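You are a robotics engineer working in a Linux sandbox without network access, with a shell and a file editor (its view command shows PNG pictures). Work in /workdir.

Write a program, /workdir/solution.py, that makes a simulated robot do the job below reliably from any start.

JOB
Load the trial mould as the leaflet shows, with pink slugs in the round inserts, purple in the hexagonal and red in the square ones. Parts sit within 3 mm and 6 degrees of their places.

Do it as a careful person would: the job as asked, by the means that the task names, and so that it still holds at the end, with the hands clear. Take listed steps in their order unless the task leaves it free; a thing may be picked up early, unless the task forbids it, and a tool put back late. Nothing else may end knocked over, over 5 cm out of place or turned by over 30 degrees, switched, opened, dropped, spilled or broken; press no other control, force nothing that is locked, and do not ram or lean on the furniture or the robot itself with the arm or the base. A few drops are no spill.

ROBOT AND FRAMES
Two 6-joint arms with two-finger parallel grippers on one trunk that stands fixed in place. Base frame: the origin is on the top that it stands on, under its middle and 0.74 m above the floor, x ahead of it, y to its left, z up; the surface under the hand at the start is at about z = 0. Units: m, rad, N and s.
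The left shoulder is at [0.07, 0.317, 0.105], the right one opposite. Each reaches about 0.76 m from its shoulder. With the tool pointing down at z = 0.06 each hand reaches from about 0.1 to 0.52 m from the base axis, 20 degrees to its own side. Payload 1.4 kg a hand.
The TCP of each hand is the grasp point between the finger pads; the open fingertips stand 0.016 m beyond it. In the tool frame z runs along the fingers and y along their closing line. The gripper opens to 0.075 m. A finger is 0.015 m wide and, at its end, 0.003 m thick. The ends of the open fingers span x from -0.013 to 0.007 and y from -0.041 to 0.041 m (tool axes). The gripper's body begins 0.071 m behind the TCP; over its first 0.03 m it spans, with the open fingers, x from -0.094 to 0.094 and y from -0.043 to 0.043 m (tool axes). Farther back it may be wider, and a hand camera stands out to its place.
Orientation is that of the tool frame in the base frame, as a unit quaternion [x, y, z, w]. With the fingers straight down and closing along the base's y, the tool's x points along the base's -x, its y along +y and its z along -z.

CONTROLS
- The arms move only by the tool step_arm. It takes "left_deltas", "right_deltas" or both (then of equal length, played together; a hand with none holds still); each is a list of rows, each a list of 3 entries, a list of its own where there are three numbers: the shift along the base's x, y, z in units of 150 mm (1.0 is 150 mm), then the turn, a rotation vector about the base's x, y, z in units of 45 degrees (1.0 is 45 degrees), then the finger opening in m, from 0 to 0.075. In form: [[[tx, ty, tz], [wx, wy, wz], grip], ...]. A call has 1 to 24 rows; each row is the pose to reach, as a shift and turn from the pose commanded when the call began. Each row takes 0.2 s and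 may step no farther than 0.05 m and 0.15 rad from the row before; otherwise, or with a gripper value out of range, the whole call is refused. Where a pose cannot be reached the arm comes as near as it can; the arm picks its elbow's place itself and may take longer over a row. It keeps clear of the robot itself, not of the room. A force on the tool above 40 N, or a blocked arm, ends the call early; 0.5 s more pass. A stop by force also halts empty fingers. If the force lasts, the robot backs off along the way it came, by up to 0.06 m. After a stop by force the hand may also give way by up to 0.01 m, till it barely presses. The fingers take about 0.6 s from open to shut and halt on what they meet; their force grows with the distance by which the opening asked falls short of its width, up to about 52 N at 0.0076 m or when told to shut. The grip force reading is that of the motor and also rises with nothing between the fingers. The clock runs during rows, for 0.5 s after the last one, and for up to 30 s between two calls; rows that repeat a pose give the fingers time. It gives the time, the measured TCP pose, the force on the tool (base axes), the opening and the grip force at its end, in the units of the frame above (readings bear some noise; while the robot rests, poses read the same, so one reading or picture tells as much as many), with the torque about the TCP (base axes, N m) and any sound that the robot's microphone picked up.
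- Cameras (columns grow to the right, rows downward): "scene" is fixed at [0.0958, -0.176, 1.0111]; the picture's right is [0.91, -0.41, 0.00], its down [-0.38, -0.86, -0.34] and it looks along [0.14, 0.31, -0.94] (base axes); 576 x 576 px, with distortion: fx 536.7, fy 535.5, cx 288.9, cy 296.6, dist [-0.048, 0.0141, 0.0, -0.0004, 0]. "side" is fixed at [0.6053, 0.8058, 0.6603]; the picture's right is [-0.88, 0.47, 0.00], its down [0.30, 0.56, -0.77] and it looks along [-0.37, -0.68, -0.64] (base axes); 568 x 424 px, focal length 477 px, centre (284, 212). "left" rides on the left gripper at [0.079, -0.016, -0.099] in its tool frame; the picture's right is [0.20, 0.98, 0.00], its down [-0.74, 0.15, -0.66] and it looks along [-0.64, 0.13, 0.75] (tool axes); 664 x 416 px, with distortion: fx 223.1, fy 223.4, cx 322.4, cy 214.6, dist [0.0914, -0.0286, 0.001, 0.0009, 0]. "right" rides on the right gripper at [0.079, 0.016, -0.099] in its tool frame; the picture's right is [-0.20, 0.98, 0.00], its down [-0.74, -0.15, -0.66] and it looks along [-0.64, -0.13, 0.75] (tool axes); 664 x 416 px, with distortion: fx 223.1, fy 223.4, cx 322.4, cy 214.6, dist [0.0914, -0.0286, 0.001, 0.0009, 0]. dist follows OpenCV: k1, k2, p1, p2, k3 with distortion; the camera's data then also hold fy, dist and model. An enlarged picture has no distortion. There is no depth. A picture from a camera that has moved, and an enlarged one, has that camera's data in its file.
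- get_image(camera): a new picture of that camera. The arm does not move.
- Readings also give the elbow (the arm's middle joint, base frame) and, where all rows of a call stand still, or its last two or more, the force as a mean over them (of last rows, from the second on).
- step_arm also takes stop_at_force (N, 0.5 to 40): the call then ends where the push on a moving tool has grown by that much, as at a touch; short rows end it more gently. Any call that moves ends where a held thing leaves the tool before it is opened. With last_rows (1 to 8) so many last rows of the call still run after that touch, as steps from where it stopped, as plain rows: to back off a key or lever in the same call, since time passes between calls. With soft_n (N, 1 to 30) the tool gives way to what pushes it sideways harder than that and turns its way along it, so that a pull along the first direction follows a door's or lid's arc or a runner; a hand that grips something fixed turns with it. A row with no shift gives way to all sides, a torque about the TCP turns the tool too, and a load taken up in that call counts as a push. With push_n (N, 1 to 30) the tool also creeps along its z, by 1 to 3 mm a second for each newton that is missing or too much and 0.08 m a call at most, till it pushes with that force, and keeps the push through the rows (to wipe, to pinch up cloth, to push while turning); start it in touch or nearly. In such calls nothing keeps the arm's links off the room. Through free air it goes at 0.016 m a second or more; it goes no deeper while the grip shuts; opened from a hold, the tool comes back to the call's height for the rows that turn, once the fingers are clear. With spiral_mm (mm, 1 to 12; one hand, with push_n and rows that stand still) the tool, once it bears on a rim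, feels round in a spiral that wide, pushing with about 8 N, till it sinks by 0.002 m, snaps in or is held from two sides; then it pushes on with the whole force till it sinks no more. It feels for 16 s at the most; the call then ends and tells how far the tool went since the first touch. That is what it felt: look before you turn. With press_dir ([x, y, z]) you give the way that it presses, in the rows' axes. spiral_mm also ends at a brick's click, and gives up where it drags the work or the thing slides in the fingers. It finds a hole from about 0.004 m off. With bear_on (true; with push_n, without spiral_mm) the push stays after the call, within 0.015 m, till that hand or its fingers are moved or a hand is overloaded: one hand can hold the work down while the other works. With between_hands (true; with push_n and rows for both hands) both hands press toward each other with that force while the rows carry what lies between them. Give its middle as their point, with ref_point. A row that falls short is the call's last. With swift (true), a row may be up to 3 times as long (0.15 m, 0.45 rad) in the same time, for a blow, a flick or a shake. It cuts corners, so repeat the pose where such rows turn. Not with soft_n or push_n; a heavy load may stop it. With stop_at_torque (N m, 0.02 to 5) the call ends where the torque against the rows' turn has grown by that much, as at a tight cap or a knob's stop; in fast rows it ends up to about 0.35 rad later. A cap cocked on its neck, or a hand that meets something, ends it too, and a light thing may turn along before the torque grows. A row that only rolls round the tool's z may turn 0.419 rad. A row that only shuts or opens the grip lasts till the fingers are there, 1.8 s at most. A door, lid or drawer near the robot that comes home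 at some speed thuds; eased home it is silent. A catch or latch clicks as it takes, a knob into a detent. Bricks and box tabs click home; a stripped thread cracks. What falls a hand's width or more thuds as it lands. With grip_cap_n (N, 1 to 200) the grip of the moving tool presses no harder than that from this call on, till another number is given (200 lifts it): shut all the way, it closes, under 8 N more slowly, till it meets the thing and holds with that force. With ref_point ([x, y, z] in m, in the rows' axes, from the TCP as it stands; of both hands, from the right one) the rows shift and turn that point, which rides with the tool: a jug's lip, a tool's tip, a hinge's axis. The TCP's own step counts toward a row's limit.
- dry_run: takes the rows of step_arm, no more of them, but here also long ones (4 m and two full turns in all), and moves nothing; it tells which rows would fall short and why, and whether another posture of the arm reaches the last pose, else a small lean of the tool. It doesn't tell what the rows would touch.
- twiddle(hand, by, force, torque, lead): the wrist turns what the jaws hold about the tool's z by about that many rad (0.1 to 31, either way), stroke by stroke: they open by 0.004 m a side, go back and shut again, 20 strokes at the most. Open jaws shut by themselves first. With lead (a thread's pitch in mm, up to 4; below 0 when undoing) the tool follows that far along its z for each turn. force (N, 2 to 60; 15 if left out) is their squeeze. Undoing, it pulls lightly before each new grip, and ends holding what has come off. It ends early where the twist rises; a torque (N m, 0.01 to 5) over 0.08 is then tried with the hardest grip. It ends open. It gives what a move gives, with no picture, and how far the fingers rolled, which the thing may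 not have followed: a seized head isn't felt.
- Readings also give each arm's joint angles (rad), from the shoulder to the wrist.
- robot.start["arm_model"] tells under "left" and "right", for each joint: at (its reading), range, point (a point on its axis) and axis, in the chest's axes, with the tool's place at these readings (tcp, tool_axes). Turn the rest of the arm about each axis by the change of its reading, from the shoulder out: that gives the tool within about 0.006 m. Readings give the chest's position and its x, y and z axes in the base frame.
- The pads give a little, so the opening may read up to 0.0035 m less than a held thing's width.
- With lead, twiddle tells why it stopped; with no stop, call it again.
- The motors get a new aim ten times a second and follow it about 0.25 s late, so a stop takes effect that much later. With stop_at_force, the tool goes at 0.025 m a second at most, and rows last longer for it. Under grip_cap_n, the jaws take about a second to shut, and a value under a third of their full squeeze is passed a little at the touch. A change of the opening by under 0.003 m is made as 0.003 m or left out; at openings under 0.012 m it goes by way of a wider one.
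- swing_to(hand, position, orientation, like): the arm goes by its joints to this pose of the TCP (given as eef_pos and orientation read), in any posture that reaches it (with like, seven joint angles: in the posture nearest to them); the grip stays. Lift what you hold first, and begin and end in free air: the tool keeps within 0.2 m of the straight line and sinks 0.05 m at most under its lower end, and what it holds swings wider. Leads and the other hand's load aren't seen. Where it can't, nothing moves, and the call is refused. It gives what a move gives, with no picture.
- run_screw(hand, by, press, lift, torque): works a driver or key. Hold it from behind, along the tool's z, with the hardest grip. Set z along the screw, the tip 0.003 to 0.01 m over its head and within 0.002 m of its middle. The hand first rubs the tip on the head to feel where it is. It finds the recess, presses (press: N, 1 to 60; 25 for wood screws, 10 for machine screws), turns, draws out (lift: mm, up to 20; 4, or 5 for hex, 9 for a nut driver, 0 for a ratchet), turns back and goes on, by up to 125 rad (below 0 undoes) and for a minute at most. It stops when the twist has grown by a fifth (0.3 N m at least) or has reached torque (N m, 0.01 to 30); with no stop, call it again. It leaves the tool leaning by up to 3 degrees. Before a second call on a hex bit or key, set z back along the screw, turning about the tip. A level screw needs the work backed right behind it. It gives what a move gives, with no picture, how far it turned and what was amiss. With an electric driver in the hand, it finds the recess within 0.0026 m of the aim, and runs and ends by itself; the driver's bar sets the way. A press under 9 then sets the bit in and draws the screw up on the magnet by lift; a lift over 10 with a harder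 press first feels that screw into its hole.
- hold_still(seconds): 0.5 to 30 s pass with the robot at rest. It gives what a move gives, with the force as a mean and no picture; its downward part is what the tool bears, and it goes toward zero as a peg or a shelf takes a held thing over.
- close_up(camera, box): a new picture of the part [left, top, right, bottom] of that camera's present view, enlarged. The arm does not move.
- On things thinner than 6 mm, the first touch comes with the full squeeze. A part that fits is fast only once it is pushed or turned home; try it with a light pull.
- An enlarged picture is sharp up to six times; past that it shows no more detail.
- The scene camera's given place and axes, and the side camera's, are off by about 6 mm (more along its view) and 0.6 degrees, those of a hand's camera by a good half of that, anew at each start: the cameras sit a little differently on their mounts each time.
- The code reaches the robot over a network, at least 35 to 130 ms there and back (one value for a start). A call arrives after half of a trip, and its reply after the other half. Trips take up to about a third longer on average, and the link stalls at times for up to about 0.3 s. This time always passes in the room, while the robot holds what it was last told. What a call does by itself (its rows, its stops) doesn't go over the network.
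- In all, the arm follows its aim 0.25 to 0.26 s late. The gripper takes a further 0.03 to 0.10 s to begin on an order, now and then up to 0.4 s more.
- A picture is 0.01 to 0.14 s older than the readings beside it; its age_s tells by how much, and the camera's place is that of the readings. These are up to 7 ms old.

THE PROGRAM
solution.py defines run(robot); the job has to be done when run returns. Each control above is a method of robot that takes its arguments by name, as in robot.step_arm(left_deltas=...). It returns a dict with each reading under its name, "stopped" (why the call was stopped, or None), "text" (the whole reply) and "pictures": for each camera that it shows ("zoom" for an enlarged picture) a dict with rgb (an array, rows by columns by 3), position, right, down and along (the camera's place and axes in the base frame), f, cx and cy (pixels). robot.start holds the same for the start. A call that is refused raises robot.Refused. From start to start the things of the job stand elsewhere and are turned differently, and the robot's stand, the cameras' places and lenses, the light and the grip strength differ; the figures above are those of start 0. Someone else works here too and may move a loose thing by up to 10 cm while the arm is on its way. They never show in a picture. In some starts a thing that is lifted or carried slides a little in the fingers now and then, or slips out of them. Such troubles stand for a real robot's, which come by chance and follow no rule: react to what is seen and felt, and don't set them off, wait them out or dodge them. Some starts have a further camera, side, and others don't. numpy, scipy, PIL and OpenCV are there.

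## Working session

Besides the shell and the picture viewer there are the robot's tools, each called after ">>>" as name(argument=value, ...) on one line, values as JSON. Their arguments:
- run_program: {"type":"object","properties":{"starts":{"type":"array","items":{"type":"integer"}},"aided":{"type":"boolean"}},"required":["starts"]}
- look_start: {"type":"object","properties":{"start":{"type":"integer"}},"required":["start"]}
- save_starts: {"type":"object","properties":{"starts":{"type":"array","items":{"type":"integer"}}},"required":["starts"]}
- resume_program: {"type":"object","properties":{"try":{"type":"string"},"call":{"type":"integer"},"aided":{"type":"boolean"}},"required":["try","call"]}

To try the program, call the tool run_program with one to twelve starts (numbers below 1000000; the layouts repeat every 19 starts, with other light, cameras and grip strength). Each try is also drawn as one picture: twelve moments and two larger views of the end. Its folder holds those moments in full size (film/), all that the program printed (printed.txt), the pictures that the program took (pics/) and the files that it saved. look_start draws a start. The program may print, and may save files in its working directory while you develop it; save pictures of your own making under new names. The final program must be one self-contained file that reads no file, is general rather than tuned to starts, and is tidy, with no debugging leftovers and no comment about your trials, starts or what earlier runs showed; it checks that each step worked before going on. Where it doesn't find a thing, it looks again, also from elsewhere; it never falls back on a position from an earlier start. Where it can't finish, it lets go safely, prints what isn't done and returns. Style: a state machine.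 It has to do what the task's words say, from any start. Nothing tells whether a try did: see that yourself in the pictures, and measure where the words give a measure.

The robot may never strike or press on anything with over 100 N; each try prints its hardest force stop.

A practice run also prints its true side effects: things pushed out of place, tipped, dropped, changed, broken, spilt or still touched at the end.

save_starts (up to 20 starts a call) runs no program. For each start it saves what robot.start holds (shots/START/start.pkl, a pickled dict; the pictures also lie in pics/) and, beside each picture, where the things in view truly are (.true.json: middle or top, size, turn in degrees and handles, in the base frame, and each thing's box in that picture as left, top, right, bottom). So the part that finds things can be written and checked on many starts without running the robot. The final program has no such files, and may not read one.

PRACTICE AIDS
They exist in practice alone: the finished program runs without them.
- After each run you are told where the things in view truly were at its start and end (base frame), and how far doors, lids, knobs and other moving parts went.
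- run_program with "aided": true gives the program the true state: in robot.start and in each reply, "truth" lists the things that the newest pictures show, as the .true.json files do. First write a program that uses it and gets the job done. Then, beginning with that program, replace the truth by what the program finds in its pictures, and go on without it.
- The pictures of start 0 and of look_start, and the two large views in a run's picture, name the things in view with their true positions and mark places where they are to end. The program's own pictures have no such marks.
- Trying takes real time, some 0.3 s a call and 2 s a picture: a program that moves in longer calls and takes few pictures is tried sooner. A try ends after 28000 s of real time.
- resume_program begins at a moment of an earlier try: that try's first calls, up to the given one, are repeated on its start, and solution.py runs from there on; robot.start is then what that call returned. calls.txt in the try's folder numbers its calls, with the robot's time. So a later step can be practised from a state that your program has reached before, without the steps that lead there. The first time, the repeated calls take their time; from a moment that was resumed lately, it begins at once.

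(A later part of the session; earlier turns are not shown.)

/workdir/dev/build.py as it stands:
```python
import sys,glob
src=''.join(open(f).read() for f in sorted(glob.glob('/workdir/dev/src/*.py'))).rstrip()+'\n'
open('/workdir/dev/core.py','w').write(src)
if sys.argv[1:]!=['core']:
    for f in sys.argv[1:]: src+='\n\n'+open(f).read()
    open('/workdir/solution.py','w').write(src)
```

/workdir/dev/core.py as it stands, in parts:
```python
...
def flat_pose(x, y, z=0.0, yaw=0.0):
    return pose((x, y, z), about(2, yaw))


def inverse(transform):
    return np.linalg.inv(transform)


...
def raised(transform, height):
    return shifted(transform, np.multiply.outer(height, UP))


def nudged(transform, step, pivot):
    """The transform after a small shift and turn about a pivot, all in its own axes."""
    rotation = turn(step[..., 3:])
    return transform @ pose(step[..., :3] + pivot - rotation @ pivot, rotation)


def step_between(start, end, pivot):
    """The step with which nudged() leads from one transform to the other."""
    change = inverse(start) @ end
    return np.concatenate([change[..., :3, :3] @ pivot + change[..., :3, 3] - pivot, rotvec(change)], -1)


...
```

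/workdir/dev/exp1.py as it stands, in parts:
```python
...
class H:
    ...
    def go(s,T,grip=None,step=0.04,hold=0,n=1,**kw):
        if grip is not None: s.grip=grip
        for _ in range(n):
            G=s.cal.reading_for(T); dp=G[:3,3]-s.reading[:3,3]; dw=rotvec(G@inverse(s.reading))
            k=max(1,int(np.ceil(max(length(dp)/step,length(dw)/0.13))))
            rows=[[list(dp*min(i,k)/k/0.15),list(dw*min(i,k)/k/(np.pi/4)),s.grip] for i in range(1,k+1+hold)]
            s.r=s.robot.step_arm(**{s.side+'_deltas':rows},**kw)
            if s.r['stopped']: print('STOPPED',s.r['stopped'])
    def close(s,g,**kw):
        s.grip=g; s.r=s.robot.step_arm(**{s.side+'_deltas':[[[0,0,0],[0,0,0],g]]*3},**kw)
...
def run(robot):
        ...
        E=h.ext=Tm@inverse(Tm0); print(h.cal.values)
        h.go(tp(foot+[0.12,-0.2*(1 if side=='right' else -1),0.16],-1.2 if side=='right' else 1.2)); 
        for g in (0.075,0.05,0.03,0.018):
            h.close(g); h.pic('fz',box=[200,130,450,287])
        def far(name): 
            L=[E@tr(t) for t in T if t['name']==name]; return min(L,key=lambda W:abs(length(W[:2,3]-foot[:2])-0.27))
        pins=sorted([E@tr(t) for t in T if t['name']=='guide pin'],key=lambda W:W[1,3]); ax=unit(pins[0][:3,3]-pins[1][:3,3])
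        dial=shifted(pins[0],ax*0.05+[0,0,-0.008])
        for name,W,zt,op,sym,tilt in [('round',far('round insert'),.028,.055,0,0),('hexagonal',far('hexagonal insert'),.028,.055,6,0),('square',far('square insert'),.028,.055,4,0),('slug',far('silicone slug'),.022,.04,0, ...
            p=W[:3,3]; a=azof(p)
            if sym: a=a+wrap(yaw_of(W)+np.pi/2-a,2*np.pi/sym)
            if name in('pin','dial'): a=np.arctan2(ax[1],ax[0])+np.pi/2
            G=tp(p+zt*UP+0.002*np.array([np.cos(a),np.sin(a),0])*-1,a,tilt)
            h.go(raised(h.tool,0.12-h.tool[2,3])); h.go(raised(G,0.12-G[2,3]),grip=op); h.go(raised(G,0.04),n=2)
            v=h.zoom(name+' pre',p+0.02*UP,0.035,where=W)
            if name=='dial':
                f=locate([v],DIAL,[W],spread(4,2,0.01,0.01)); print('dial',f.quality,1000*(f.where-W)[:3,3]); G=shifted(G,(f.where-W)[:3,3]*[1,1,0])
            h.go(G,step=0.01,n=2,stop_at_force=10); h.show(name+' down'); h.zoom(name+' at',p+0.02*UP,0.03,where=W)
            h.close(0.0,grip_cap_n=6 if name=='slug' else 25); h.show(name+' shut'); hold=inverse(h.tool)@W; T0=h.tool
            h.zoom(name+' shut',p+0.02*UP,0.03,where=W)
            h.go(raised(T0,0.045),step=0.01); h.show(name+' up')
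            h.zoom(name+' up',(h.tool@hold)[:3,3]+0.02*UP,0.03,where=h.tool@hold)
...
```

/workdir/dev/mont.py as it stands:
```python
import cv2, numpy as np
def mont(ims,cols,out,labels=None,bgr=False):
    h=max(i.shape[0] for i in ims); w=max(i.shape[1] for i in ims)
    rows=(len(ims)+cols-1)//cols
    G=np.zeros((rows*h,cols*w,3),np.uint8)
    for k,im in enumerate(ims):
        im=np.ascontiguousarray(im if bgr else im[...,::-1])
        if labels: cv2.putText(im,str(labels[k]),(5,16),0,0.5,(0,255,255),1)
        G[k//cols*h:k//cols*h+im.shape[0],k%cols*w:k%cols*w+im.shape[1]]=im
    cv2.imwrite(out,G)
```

>>> run_program(starts=[1], aided=true)

```text
start 1: the program crashed; ended at 84 s after 89 calls; force stops 0; side effects: none; picture: runs/006_start1/film.png
truly, at the start (base frame, m): mould base middle [0.245, -0.332, 0.014], turned -92.0 degrees; round insert middle [0.25, -0.136, 0.014], turned -75.0 degrees; silicone slug middle [0.104, -0.648, 0.015], turned -91.0 degrees; hexagonal insert middle [0.168, -0.084, 0.014], turned -62.0 degrees; round insert middle [0.268, -0.028, 0.014], turned -100.0 degrees; silicone slug middle [0.155, -0.595, 0.015], turned -91.0 degrees; silicone slug middle [0.107, -0.54, 0.015], turned -91.0 degrees; square insert middle [0.135, -0.236, 0.014], turned -73.0 degrees; silicone slug middle [0.154, -0.649, 0.015], turned -91.0 degrees; square insert middle [0.13, -0.158, 0.014], turned -122.0 degrees; silicone slug middle [0.105, -0.594, 0.015], turned -91.0 degrees; guide pin middle [0.418, -0.101, 0.041], turned -94.0 degrees; hexagonal insert middle [0.248, -0.188, 0.014], turned -93.0 degrees; guide pin middle [0.415, -0.148, 0.041], turned -94.0 degrees; guide pin middle [0.411, -0.196,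 0.041], turned -94.0 degrees; guide pin middle [0.408, -0.244, 0.041], turned -94.0 degrees
truly, at the end (base frame, m): mould base middle [0.245, -0.332, 0.014], turned -92.0 degrees; round insert middle [0.25, -0.136, 0.014], turned -74.0 degrees; silicone slug middle [0.104, -0.648, 0.015], turned -91.0 degrees; hexagonal insert middle [0.166, -0.084, 0.014], turned -62.0 degrees; round insert middle [0.268, -0.028, 0.014], turned -100.0 degrees; silicone slug middle [0.155, -0.595, 0.015], turned -91.0 degrees; silicone slug middle [0.107, -0.54, 0.015], turned -91.0 degrees; square insert middle [0.135, -0.236, 0.014], turned -73.0 degrees; silicone slug middle [0.154, -0.649, 0.015], turned -91.0 degrees; square insert middle [0.132, -0.158, 0.014], turned -121.0 degrees; silicone slug middle [0.105, -0.594, 0.015], turned -91.0 degrees; guide pin middle [0.418, -0.101, 0.041], turned -94.0 degrees; hexagonal insert middle [0.248, -0.188, 0.014], turned -93.0 degrees; guide pin middle [0.415, -0.148, 0.041], turned -94.0 degrees; guide pin middle [0.411, -0.196, 0.041], turned -94.0 degrees; guide pin middle [0.408, -0.244, 0.041], turned -94.0 degrees
q 0.6972773878824334
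q 0.7095841442790536
q 0.7053933178127543
q 0.6932578712909663
q 0.7144582639489166
q 0.726348912903749
q 0.6886677772368679
[-3.16145020e-12 -1.02274267e-02 -3.62638979e-03 -1.20004507e-02
  6.87683710e-03  1.09156807e-02  5.32910322e-04 -2.47864991e-03
  5.75111767e-03  6.30841887e-03 -6.11216057e-04 -8.28186790e-04
 -8.44336275e-04]
round down 34.5 [ 0.2508 -0.1365  0.0277] F [1.0, 1.2, 0.5] w 0.0551 0.1 []
round shut 37.0 [ 0.2509 -0.1364  0.0273] F [0.0, 0.2, 0.3] w 0.0316 21.2 []
round up 38.6 [ 0.2512 -0.1357  0.0699] F [0.0, 0.8, -3.2] w 0.0316 20.9 []
round back 41.8 [ 0.2506 -0.1358  0.0268] F [-1.8, -0.6, 1.7] w 0.0316 21.0 []
hexagonal down 51.8 [ 0.1693 -0.0867  0.0286] F [-0.6, -0.3, 1.4] w 0.0545 0.1 []
hexagonal shut 54.4 [ 0.1695 -0.0867  0.0276] F [0.3, 0.5, -0.2] w 0.0299 21.5 []
hexagonal up 56.1 [ 0.17   -0.0864  0.0709] F [0.3, -0.4, -2.5] w 0.0299 21.7 []
hexagonal back 59.4 [ 0.1689 -0.0867  0.0275] F [0.6, 0.6, 1.7] w 0.0299 21.9 []
square down 68.9 [ 0.1318 -0.1609  0.0301] F [0.5, 2.8, 0.6] w 0.0548 0.1 []
square shut 71.6 [ 0.1315 -0.1607  0.0297] F [0.7, 1.1, -0.1] w 0.0281 21.8 []
square up 73.2 [ 0.1317 -0.1601  0.073 ] F [1.0, -0.6, -4.1] w 0.0281 21.8 []
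square back 76.6 [ 0.1314 -0.1607  0.0308] F [-0.3, -0.4, -0.1] w 0.0281 21.3 []
STOPPED stopped in row 7 (right hand): the arm was blocked (arm near the robot's body); the commanded pose is now the measured one
Traceback (most recent call last):
  File "solution.py", line 633, in run
    h.go(G,step=0.01,n=2,stop_at_force=10); h.show(name+' down'); h.zoom(name+' at',p+0.02*UP,0.03,where=W)
    ~~~~^^^^^^^^^^^^^^^^^^^^^^^^^^^^^^^^^^
  File "solution.py", line 580, in go
    s.r=s.robot.step_arm(**{s.side+'_deltas':rows},**kw)
        ~~~~~~~~~~~~~~~~^^^^^^^^^^^^^^^^^^^^^^^^^^^^^^^^
Refused: the rows must be a list of 1 to 24 entries
```

```bash
cd /workdir; python3 - <<'EOF'
s=open('dev/exp1.py').read()
s=s.replace('''    def close(s,g,**kw):''','''    def travel(s,T,grip=None):
        A=s.tool; f=s.lk.foot; a0,a1=(np.arctan2(*(X[:3,3]-f)[1::-1]) for X in (A,T)); n=int(abs(a1-a0)/0.5)+1
        L0,L1=(inverse(flat_pose(*f,a))@X for a,X in((a0,A),(a1,T)))
        for k in range(1,n+1): s.go(flat_pose(*f,a0+(a1-a0)*k/n)@nudged(L0,step_between(L0,L1,np.zeros(3))*k/n,np.zeros(3)),grip)
    def close(s,g,**kw):''')
s=s.replace("h.go(raised(G,0.12-G[2,3]),grip=op)","h.travel(raised(G,0.12-G[2,3]),grip=op)")
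s=s.replace("[('round',far('round insert'),.028,.055,0,0),('hexagonal',far('hexagonal insert'),.028,.055,6,0),('square',far('square insert'),.028,.055,4,0),","[")
open('dev/exp1.py','w').write(s)
EOF
python3 dev/build.py dev/exp1.py
```

```text
(no output)
```

>>> run_program(starts=[1], aided=true)

```text
start 1: the program ran to its end; ended at 84 s after 92 calls; force stops 0; side effects: none; picture: runs/007_start1/film.png
truly, at the start (base frame, m): mould base middle [0.245, -0.332, 0.014], turned -92.0 degrees; round insert middle [0.25, -0.136, 0.014], turned -75.0 degrees; silicone slug middle [0.104, -0.648, 0.015], turned -91.0 degrees; hexagonal insert middle [0.168, -0.084, 0.014], turned -62.0 degrees; round insert middle [0.268, -0.028, 0.014], turned -100.0 degrees; silicone slug middle [0.155, -0.595, 0.015], turned -91.0 degrees; silicone slug middle [0.107, -0.54, 0.015], turned -91.0 degrees; square insert middle [0.135, -0.236, 0.014], turned -73.0 degrees; silicone slug middle [0.154, -0.649, 0.015], turned -91.0 degrees; square insert middle [0.13, -0.158, 0.014], turned -122.0 degrees; silicone slug middle [0.105, -0.594, 0.015], turned -91.0 degrees; guide pin middle [0.418, -0.101, 0.041], turned -94.0 degrees; hexagonal insert middle [0.248, -0.188, 0.014], turned -93.0 degrees; guide pin middle [0.415, -0.148, 0.041], turned -94.0 degrees; guide pin middle [0.411, -0.196, 0.041], turned -94.0 degrees; guide pin middle [0.408, -0.244, 0.041], turned -94.0 degrees
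truly, at the end (base frame, m): mould base middle [0.245, -0.332, 0.014], turned -92.0 degrees; round insert middle [0.25, -0.136, 0.014], turned -75.0 degrees; silicone slug middle [0.104, -0.648, 0.015], turned -91.0 degrees; hexagonal insert middle [0.168, -0.084, 0.014], turned -62.0 degrees; round insert middle [0.268, -0.028, 0.014], turned -100.0 degrees; silicone slug middle [0.156, -0.595, 0.015], turned -91.0 degrees; silicone slug middle [0.112, -0.539, 0.015], turned -94.0 degrees; square insert middle [0.135, -0.236, 0.014], turned -73.0 degrees; silicone slug middle [0.154, -0.649, 0.015], turned -91.0 degrees; square insert middle [0.13, -0.158, 0.014], turned -122.0 degrees; silicone slug middle [0.106, -0.594, 0.015], turned -91.0 degrees; guide pin middle [0.418, -0.099, 0.041], turned -94.0 degrees; hexagonal insert middle [0.248, -0.188, 0.014], turned -93.0 degrees; guide pin middle [0.415, -0.148, 0.041], turned -94.0 degrees; guide pin middle [0.412, -0.195, 0.041], turned -94.0 degrees; guide pin middle [0.409, -0.242, 0.041], turned -94.0 degrees
q 0.6994374629337758
q 0.7067714210043733
q 0.7073800435069929
q 0.6905178171862705
q 0.7144499800352528
q 0.7250994338398729
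q 0.7169866434539587
[-2.19925494e-12 -1.06540626e-02  4.67390851e-03 -1.92822854e-02
  6.85278968e-03  2.06277230e-02  9.61608967e-04 -1.41559355e-03
  4.58536638e-03  5.95140890e-03 -5.73208116e-05 -6.05574343e-04
 -4.72658909e-04]
slug down 31.6 [ 0.1151 -0.5415  0.0256] F [-0.7, 1.0, 0.6] w 0.04 0.1 []
slug shut 34.5 [ 0.1149 -0.5414  0.0251] F [-0.1, -0.7, 0.4] w 0.0174 10.4 []
slug up 36.1 [ 0.115  -0.5411  0.0686] F [0.3, 0.2, -1.3] w 0.0171 9.6 []
slug back 39.3 [ 0.1144 -0.5416  0.025 ] F [0.3, 0.3, 1.0] w 0.0171 9.9 []
pin down 52.3 [ 0.4067 -0.2406  0.0463] F [2.1, 0.9, -0.2] w 0.0403 0.1 []
pin shut 54.7 [ 0.4072 -0.2418  0.0466] F [2.6, 0.2, 0.3] w 0.0174 21.5 []
pin up 56.4 [ 0.4092 -0.2414  0.0905] F [0.2, 0.3, -2.5] w 0.0174 20.4 []
pin back 60.4 [ 0.4078 -0.2422  0.0472] F [0.3, -0.8, 1.0] w 0.0174 20.8 []
dial 0.6301079754475964 [  7.09915968 -11.69904896   0.71712536]
dial down 69.1 [ 0.4131 -0.3016  0.0454] F [2.9, 0.9, 5.5] w 0.0563 0.1 []
dial shut 71.6 [ 0.4138 -0.3012  0.0453] F [-2.3, -0.8, 3.1] w 0.0368 21.2 []
dial up 73.2 [ 0.4138 -0.3013  0.0856] F [0.0, -0.7, -2.0] w 0.0368 21.3 []
dial back 77.2 [ 0.4146 -0.3002  0.0468] F [-0.3, 0.2, 1.7] w 0.0368 21.3 []
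```

```bash
cd /workdir; python3 - <<'EOF'
import sys,pickle; sys.path.insert(0,'dev')
from mont import mont
L=pickle.load(open('runs/006_start1/log.pkl','rb'))+pickle.load(open('runs/007_start1/log.pkl','rb'))
B=[l for l in L if l['tag'].endswith(' up')]+[l for l in L if l['tag'] in('pin ext','dial ext','mz')][3:]
B=B[:6]+B[6:7]+B[8:]
mont([l['pic']['rgb'][:424] for l in B],3,'pics/a.png',[l['tag']+' %.0f'%l['pic']['f'] for l in B])
EOF
```

```text
(no output)
```

View /workdir/pics/a.png

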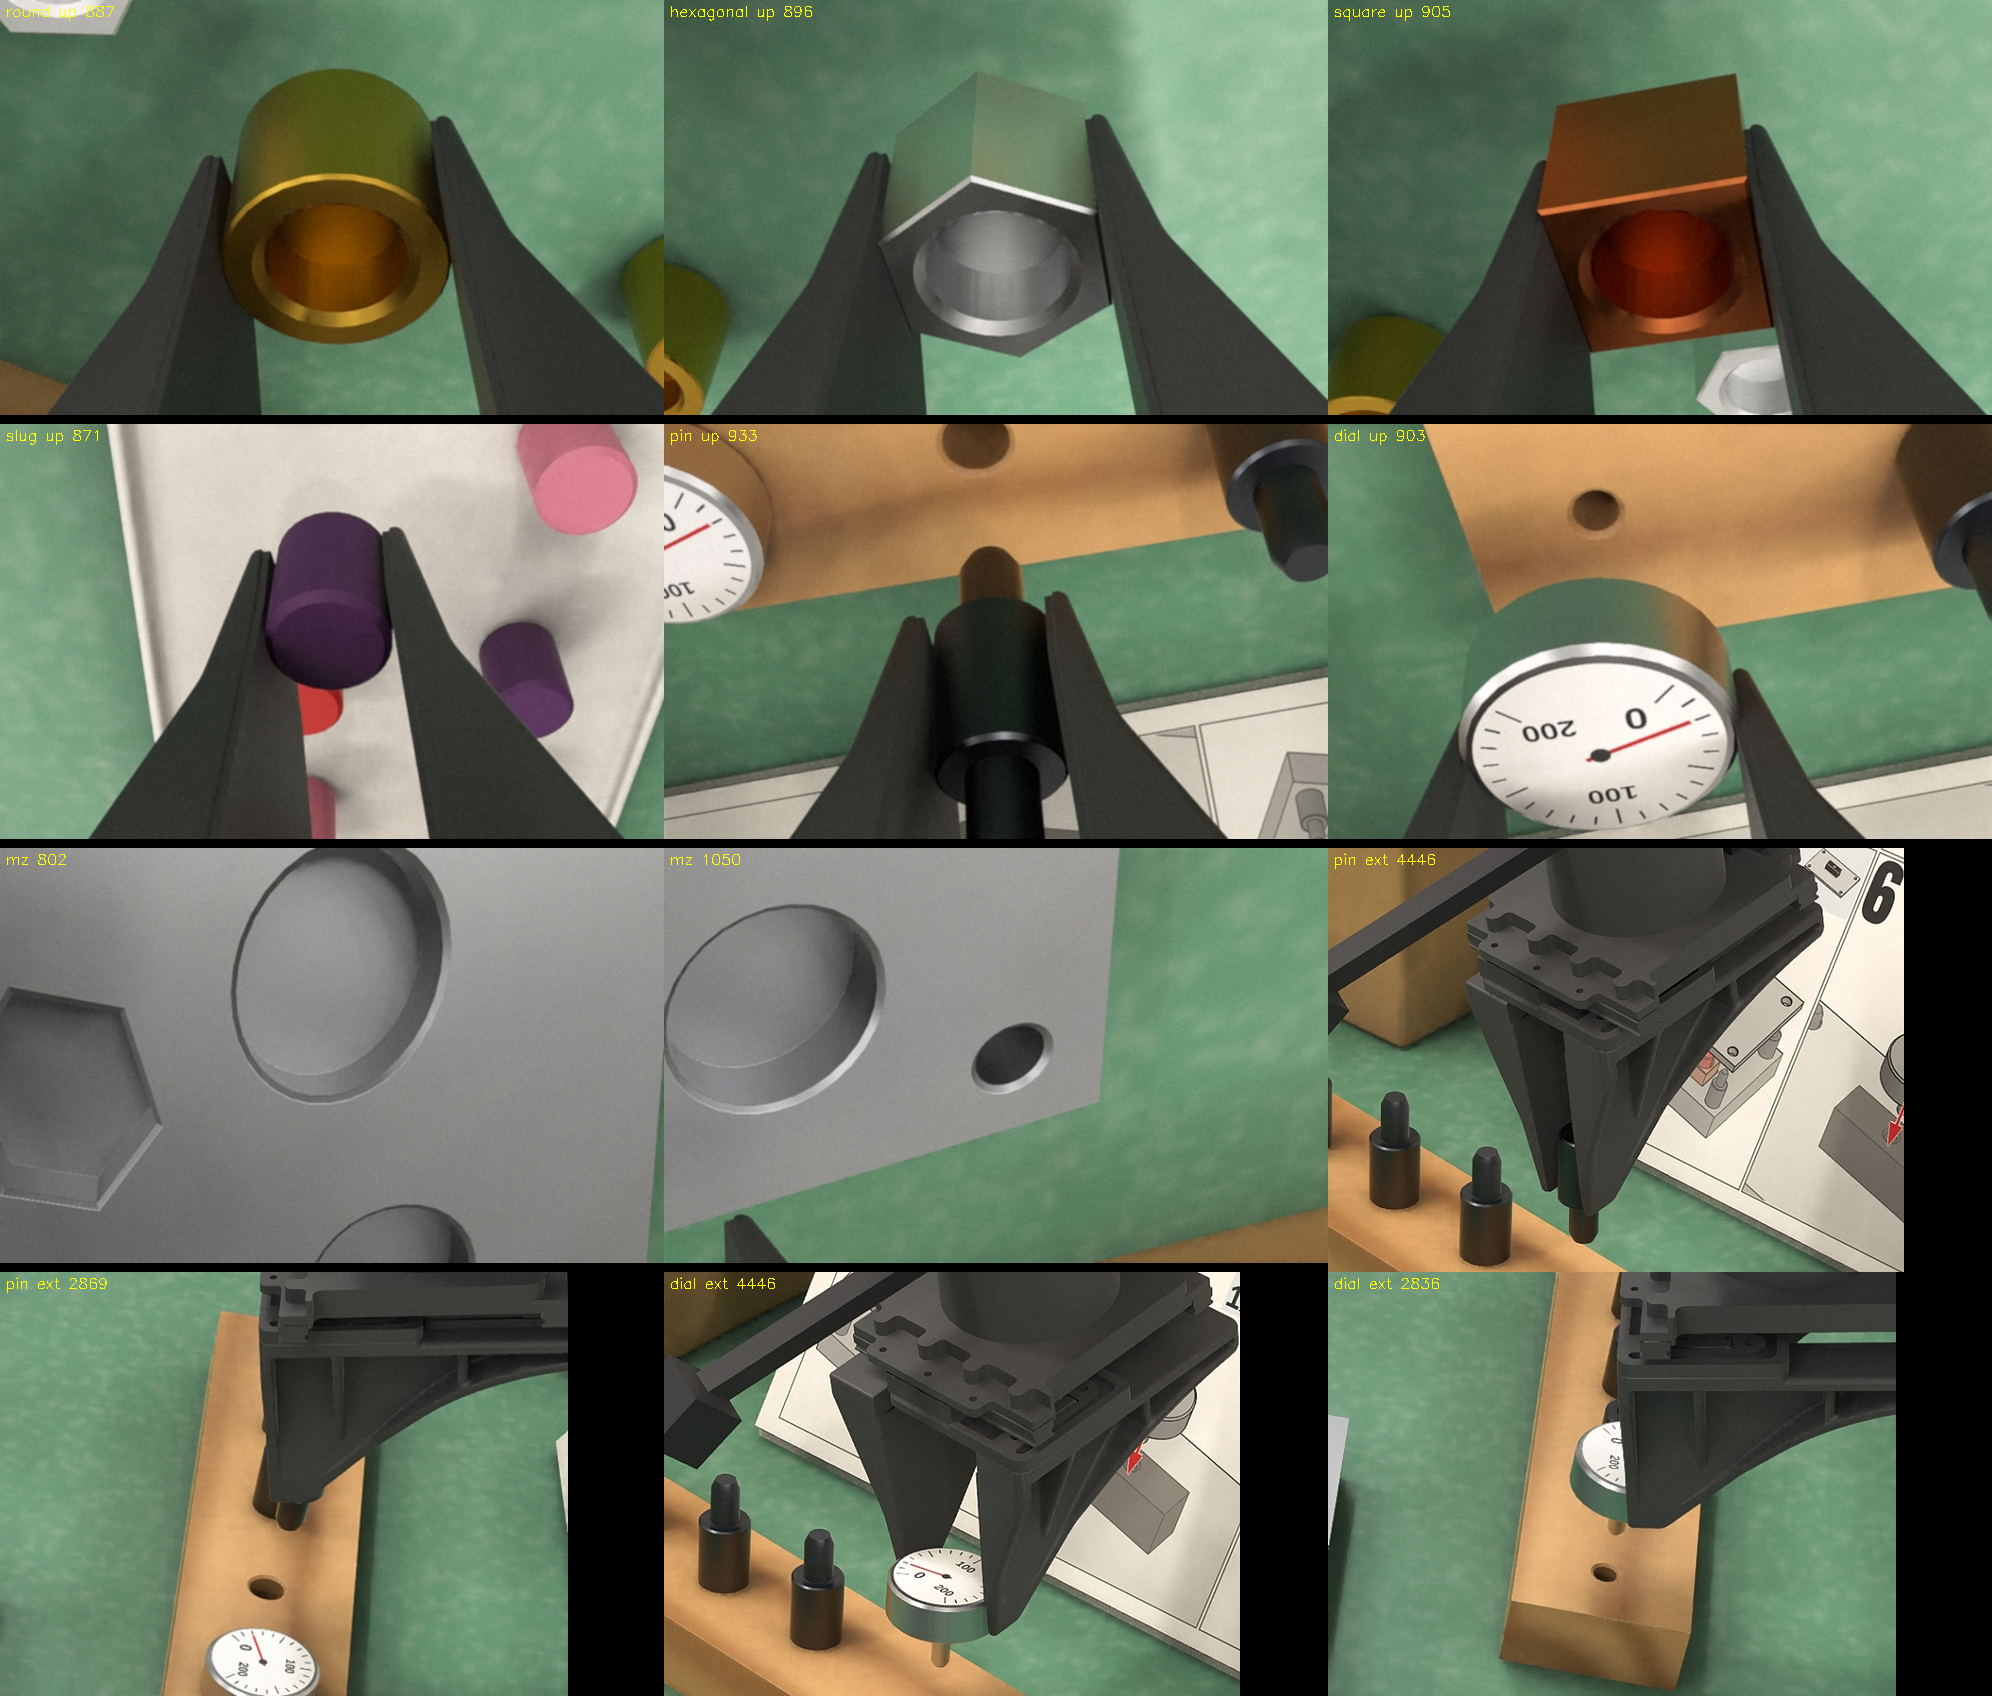

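```bash
cd /workdir; ls; wc -l dev/src/*.py dev/*.py; cat dev/build.py
```

```text
dev
pics
runs
shots
solution.py
start0
  109 dev/src/a_geom.py
  118 dev/src/c_shapes.py
   28 dev/src/d_parts.py
  176 dev/src/e_view.py
  133 dev/src/f_kin.py
    6 dev/build.py
  562 dev/core.py
   84 dev/exp1.py
   40 dev/lib0.py
   10 dev/mont.py
   38 dev/rect.py
   24 dev/t1.py
   27 dev/t2.py
   28 dev/t3.py
   18 dev/truth.py
   49 dev/v0.py
   14 dev/viz.py
 1464 total
import sys,glob
src=''.join(open(f).read() for f in sorted(glob.glob('/workdir/dev/src/*.py'))).rstrip()+'\n'
open('/workdir/dev/core.py','w').write(src)
if sys.argv[1:]!=['core']:
    for f in sys.argv[1:]: src+='\n\n'+open(f).read()
    open('/workdir/solution.py','w').write(src)
```

```bash
cd /workdir; cat dev/src/a_geom.py dev/src/c_shapes.py dev/src/d_parts.py
```

```text
"""Load the trial mould: inserts, slugs, guide pins, lid and thermometer, in the leaflet's order.

One arm does the job, guided by its hand camera.  Every part is a small edge model that is fitted
to the pictures.  Views of the mould calibrate the arm; each held part is then measured in the
fingers, steered over its hole, lowered by touch, let go and checked by sight.
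"""
from dataclasses import dataclass, field

import cv2
import numpy as np
from scipy.optimize import least_squares
from scipy.spatial import ConvexHull
from scipy.spatial.transform import Rotation

MM = 0.001
DEG = np.pi / 180
UP = np.array([0.0, 0.0, 1.0])
DOWN = np.diag([-1.0, 1.0, -1.0])


# ---------------------------------------------------------------------------- poses

def turn(vector):
    """Rotation matrices from rotation vectors."""
    vector = np.asarray(vector, float)
    return Rotation.from_rotvec(vector.reshape(-1, 3)).as_matrix().reshape(vector.shape[:-1] + (3, 3))


def about(axis, angle):
    """Rotation matrices about the x (0), y (1) or z (2) axis."""
    return turn(np.multiply.outer(angle, np.eye(3)[axis]))


def rotvec(matrix):
    return Rotation.from_matrix(matrix[..., :3, :3]).as_rotvec()


def pose(position=(0, 0, 0), rotation=np.eye(3)):
    """Homogeneous transforms; both arguments may be stacks."""
    position = np.asarray(position, float)
    result = np.zeros(np.broadcast_shapes(position.shape[:-1], rotation.shape[:-2]) + (4, 4))
    result[..., :3, :3], result[..., :3, 3], result[..., 3, 3] = rotation, position, 1
    return result


def flat_pose(x, y, z=0.0, yaw=0.0):
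    return pose((x, y, z), about(2, yaw))


def inverse(transform):
    return np.linalg.inv(transform)


def apply(transform, points):
    points = np.asarray(points, float)
    if transform.ndim == 2:
        return points @ transform[:3, :3].T + transform[:3, 3]
    return points @ np.swapaxes(transform[..., :3, :3], -1, -2) + transform[..., None, :3, 3]


def shifted(transform, shift):
    return pose(shift) @ transform


def raised(transform, height):
    return shifted(transform, np.multiply.outer(height, UP))


def nudged(transform, step, pivot):
    """The transform after a small shift and turn about a pivot, all in its own axes."""
    rotation = turn(step[..., 3:])
    return transform @ pose(step[..., :3] + pivot - rotation @ pivot, rotation)


def step_between(start, end, pivot):
    """The step with which nudged() leads from one transform to the other."""
    change = inverse(start) @ end
    return np.concatenate([change[..., :3, :3] @ pivot + change[..., :3, 3] - pivot, rotvec(change)], -1)


def yaw_of(transform):
    return np.arctan2(transform[..., 1, 0], transform[..., 0, 0])


def lean_of(transform):
    return np.arccos(np.clip(transform[2, 2], -1, 1))


def levelled(transform, z):
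    return flat_pose(transform[0, 3], transform[1, 3], z, yaw_of(transform))


def wrap(angle, period=2 * np.pi):
    return (angle + period / 2) % period - period / 2


def unit(vector):
    return vector / np.maximum(np.linalg.norm(vector, axis=-1, keepdims=True), 1e-12)


def length(vector):
    return np.linalg.norm(vector, axis=-1)


def gap(first, second):
    """Horizontal distance between two poses."""
    return float(length(first[:2, 3] - second[:2, 3]))


# ---------------------------------------------------------------------------- edge models

ROUND = 48
CONVEX, CONCAVE, SMOOTH = range(3)


@dataclass
class Lathe:
    """A round or polygonal surface; the profile lists (half width, z) in mm, material on its left."""
    sides: int
    profile: list
    at: tuple = (0, 0)
    longer: float = 0.0
    solid: bool = True

    def ring(self, half, z):
        angles = (np.arange(self.sides) + 0.5) * 2 * np.pi / self.sides
        reach = half if self.sides == ROUND else half / np.cos(np.pi / self.sides)
        x = reach * np.cos(angles) + self.longer * np.sign(np.cos(angles)) + self.at[0]
        return np.column_stack([x, reach * np.sin(angles) + self.at[1], np.full(self.sides, z)]) * MM

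    def normals(self, first, second):
        angles = (np.arange(self.sides) + 1) * 2 * np.pi / self.sides
        outward, upward = second[1] - first[1], first[0] - second[0]
        return unit(np.column_stack([outward * np.cos(angles), outward * np.sin(angles),
                                     np.full(self.sides, upward)]))

    def edges(self, spacing):
        """Rows of point, tangent, the two faces' normals, kind of edge and the length it stands for."""
        profile = np.array(self.profile, float)
        rows = []

        def add(start, end, normal_a, normal_b, kind):
            count = max(1, round(length(end - start) / spacing))
            for share in (np.arange(count) + 0.5) / count:
                rows.append([*(start + share * (end - start)), *unit(end - start), *normal_a, *normal_b,
                             kind, length(end - start) / count])

        for before, here, after in zip(profile, profile[1:], profile[2:]):
            ring, below, above = self.ring(*here), self.normals(before, here), self.normals(here, after)
            (ax, ay), (bx, by) = here - before, after - here
            for k in range(self.sides):
                add(ring[k], ring[(k + 1) % self.sides], below[k], above[k], CONVEX if ax * by > ay * bx else CONCAVE)
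        for first, second in zip(profile, profile[1:]):
            if self.solid and second[1] - first[1] > 2:
                low, high, faces = self.ring(*first), self.ring(*second), self.normals(first, second)
                for k in range(self.sides):
                    add(low[k], high[k], faces[k - 1], faces[k], SMOOTH if self.sides == ROUND else CONVEX)
        return np.array(rows)

    def blocks(self):
        """The convex pieces that hide what lies behind them."""
        coarse = Lathe(16 if self.sides == ROUND else self.sides, self.profile, self.at, self.longer)
        shrink = 0.98 if self.sides == ROUND else 1.0
        return [hull(np.vstack([coarse.ring(a[0] * shrink, a[1]), coarse.ring(b[0] * shrink, b[1])]))
                for a, b in zip(self.profile, self.profile[1:]) if self.solid and b[1] - a[1] > 2]


def hull(points):
    """Face planes of the convex hull of some points."""
    return np.unique(ConvexHull(points).equations.round(7), axis=0)


def hole(sides, half, chamfer, z, at=(0, 0)):
    """The chamfered mouth of a hole in a face at height z."""
    profile = [(half + chamfer + 1, z), (half + chamfer, z), (half, z - chamfer), (half, z - chamfer - 1)]
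    return Lathe(sides, profile, at, solid=False)


def bar(sides, half, low, high, chamfer=0.0, longer=0.0):
    """A plain prism or cylinder."""
    wall = [(half, low), (half, high)] if not chamfer else \
        [(half - chamfer, low), (half, low + chamfer), (half, high - chamfer), (half - chamfer, high)]
    return Lathe(sides, [(0, low), *wall, (0, high)], longer=longer)


class Shape:
    """A rigid thing made of lathes, with its origin in the middle of its underside."""

    def __init__(self, name, lathes, symmetry, spacing=2 * MM):
        self.name, self.lathes, self.symmetry = name, lathes, symmetry
        self.edges = np.vstack([lathe.edges(spacing) for lathe in lathes])
        self.blocks = [block for lathe in lathes for block in lathe.blocks()]
        self.height = self.edges[:, 2].max()
        self.radius = length(self.edges[:, :2]).max()
        self.middle = np.array([0, 0, self.height / 2])

    def edges_facing(self, eye):
        """Points, tangents and weights of the edges that are turned towards an eye."""
        edges = self.edges
        sight = unit(eye - edges[:, :3])
        first, second = (sight * edges[:, 6:9]).sum(1) > 0, (sight * edges[:, 9:12]).sum(1) > 0
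        outline = (first != second) & (edges[:, 12] != CONCAVE)
        crease = first & second & (edges[:, 12] != SMOOTH)
        sharp = (edges[:, 6:9] * edges[:, 9:12]).sum(1) < 0.3
        weight = np.where(outline, 1.0, np.where(sharp, 0.7, 0.3)) * edges[:, 13]
        keep = outline | crease
        return edges[keep, :3], edges[keep, 3:6], weight[keep]


def hidden(points, eye, blocks, margin):
    """Which points lie behind one of the convex blocks, each grown by the margin."""
    result = np.zeros(len(points), bool)
    for planes in blocks:
        start = points @ planes[:, :3].T + planes[:, 3] - margin
        end = planes[:, :3] @ eye + planes[:, 3] - margin
        with np.errstate(divide="ignore", invalid="ignore"):
            crossing = start / (start - end)
        enter = np.where(start > 0, np.where(end > 0, np.inf, crossing), 0).max(1)
        leave = np.where((start <= 0) & (end > 0), crossing, 1).min(1)
        result |= enter < leave
    return result


def placed(blocks, transform):
    return [planes @ inverse(transform) for planes in blocks]


CORNERS = [(x, y) for x in (-86, 86) for y in (-50, 50)]
POCKETS = {"round": (ROUND, 16.0, -50), "hexagonal": (6, 15.0, 0), "square": (4, 14.0, 50)}
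ROWS = (-28, 28)

MOULD = Shape("mould", [bar(4, 64, 0, 28, longer=36)]
              + [hole(ROUND, 5.4, 1, 28, at) for at in CORNERS]
              + [hole(sides, half + 0.5, 1, 28, (x, y)) for sides, half, x in POCKETS.values() for y in ROWS],
              symmetry=1, spacing=3 * MM)
INSERTS = {name: Shape(f"{name} insert", [bar(sides, half, 0, 28), hole(ROUND, 10, 1, 28)], sides)
           for name, (sides, half, _) in POCKETS.items()}
SLUGS = {colour: Shape(f"{colour} slug", [bar(ROUND, 9, 0, 22, 1)], ROUND) for colour in ("pink", "purple", "red")}
PIN = Shape("guide pin", [Lathe(ROUND, [(0, 0), (5, 0), (5, 12), (9, 12), (9, 40), (5, 40), (5, 53), (3.5, 57), (0, 57)])], ROUND)
LID = Shape("lid", [bar(4, 64, 0, 6, longer=36), bar(4, 11, 6, 30, longer=21), hole(ROUND, 3.5, 1.5, 30)]
            + [hole(ROUND, 5.6, 0.6, 6, at) for at in CORNERS], symmetry=2, spacing=3 * MM)
DIAL = Shape("thermometer", [Lathe(ROUND, [(0, 0), (3, 0), (3, 20), (18, 20), (18, 32), (0, 32)])], ROUND)
RACK = Shape("rack", [bar(4, 25, 0, 24, longer=95)], symmetry=2, spacing=3 * MM)

FINGER = np.array([(x, y, z) for z, front, back, thick in ((16, 6, -5, 3), (-5, 8, -25, 7), (-58, 9, -95, 29))
                   for x in (front, back) for y in (0, thick)]) * MM
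PALM = hull(np.array([(x, y, z) for x in (12, -95) for y in (-70, 70) for z in (-56, -130)]) * MM)
FINGER_BLOCKS = [hull(FINGER), hull(FINGER * [1, -1, 1])]


def hand_blocks(opening):
    """The fingers and the palm, in the tool frame."""
    return [FINGER_BLOCKS[0] @ pose((0, -opening / 2, 0)), FINGER_BLOCKS[1] @ pose((0, opening / 2, 0)), PALM]
```

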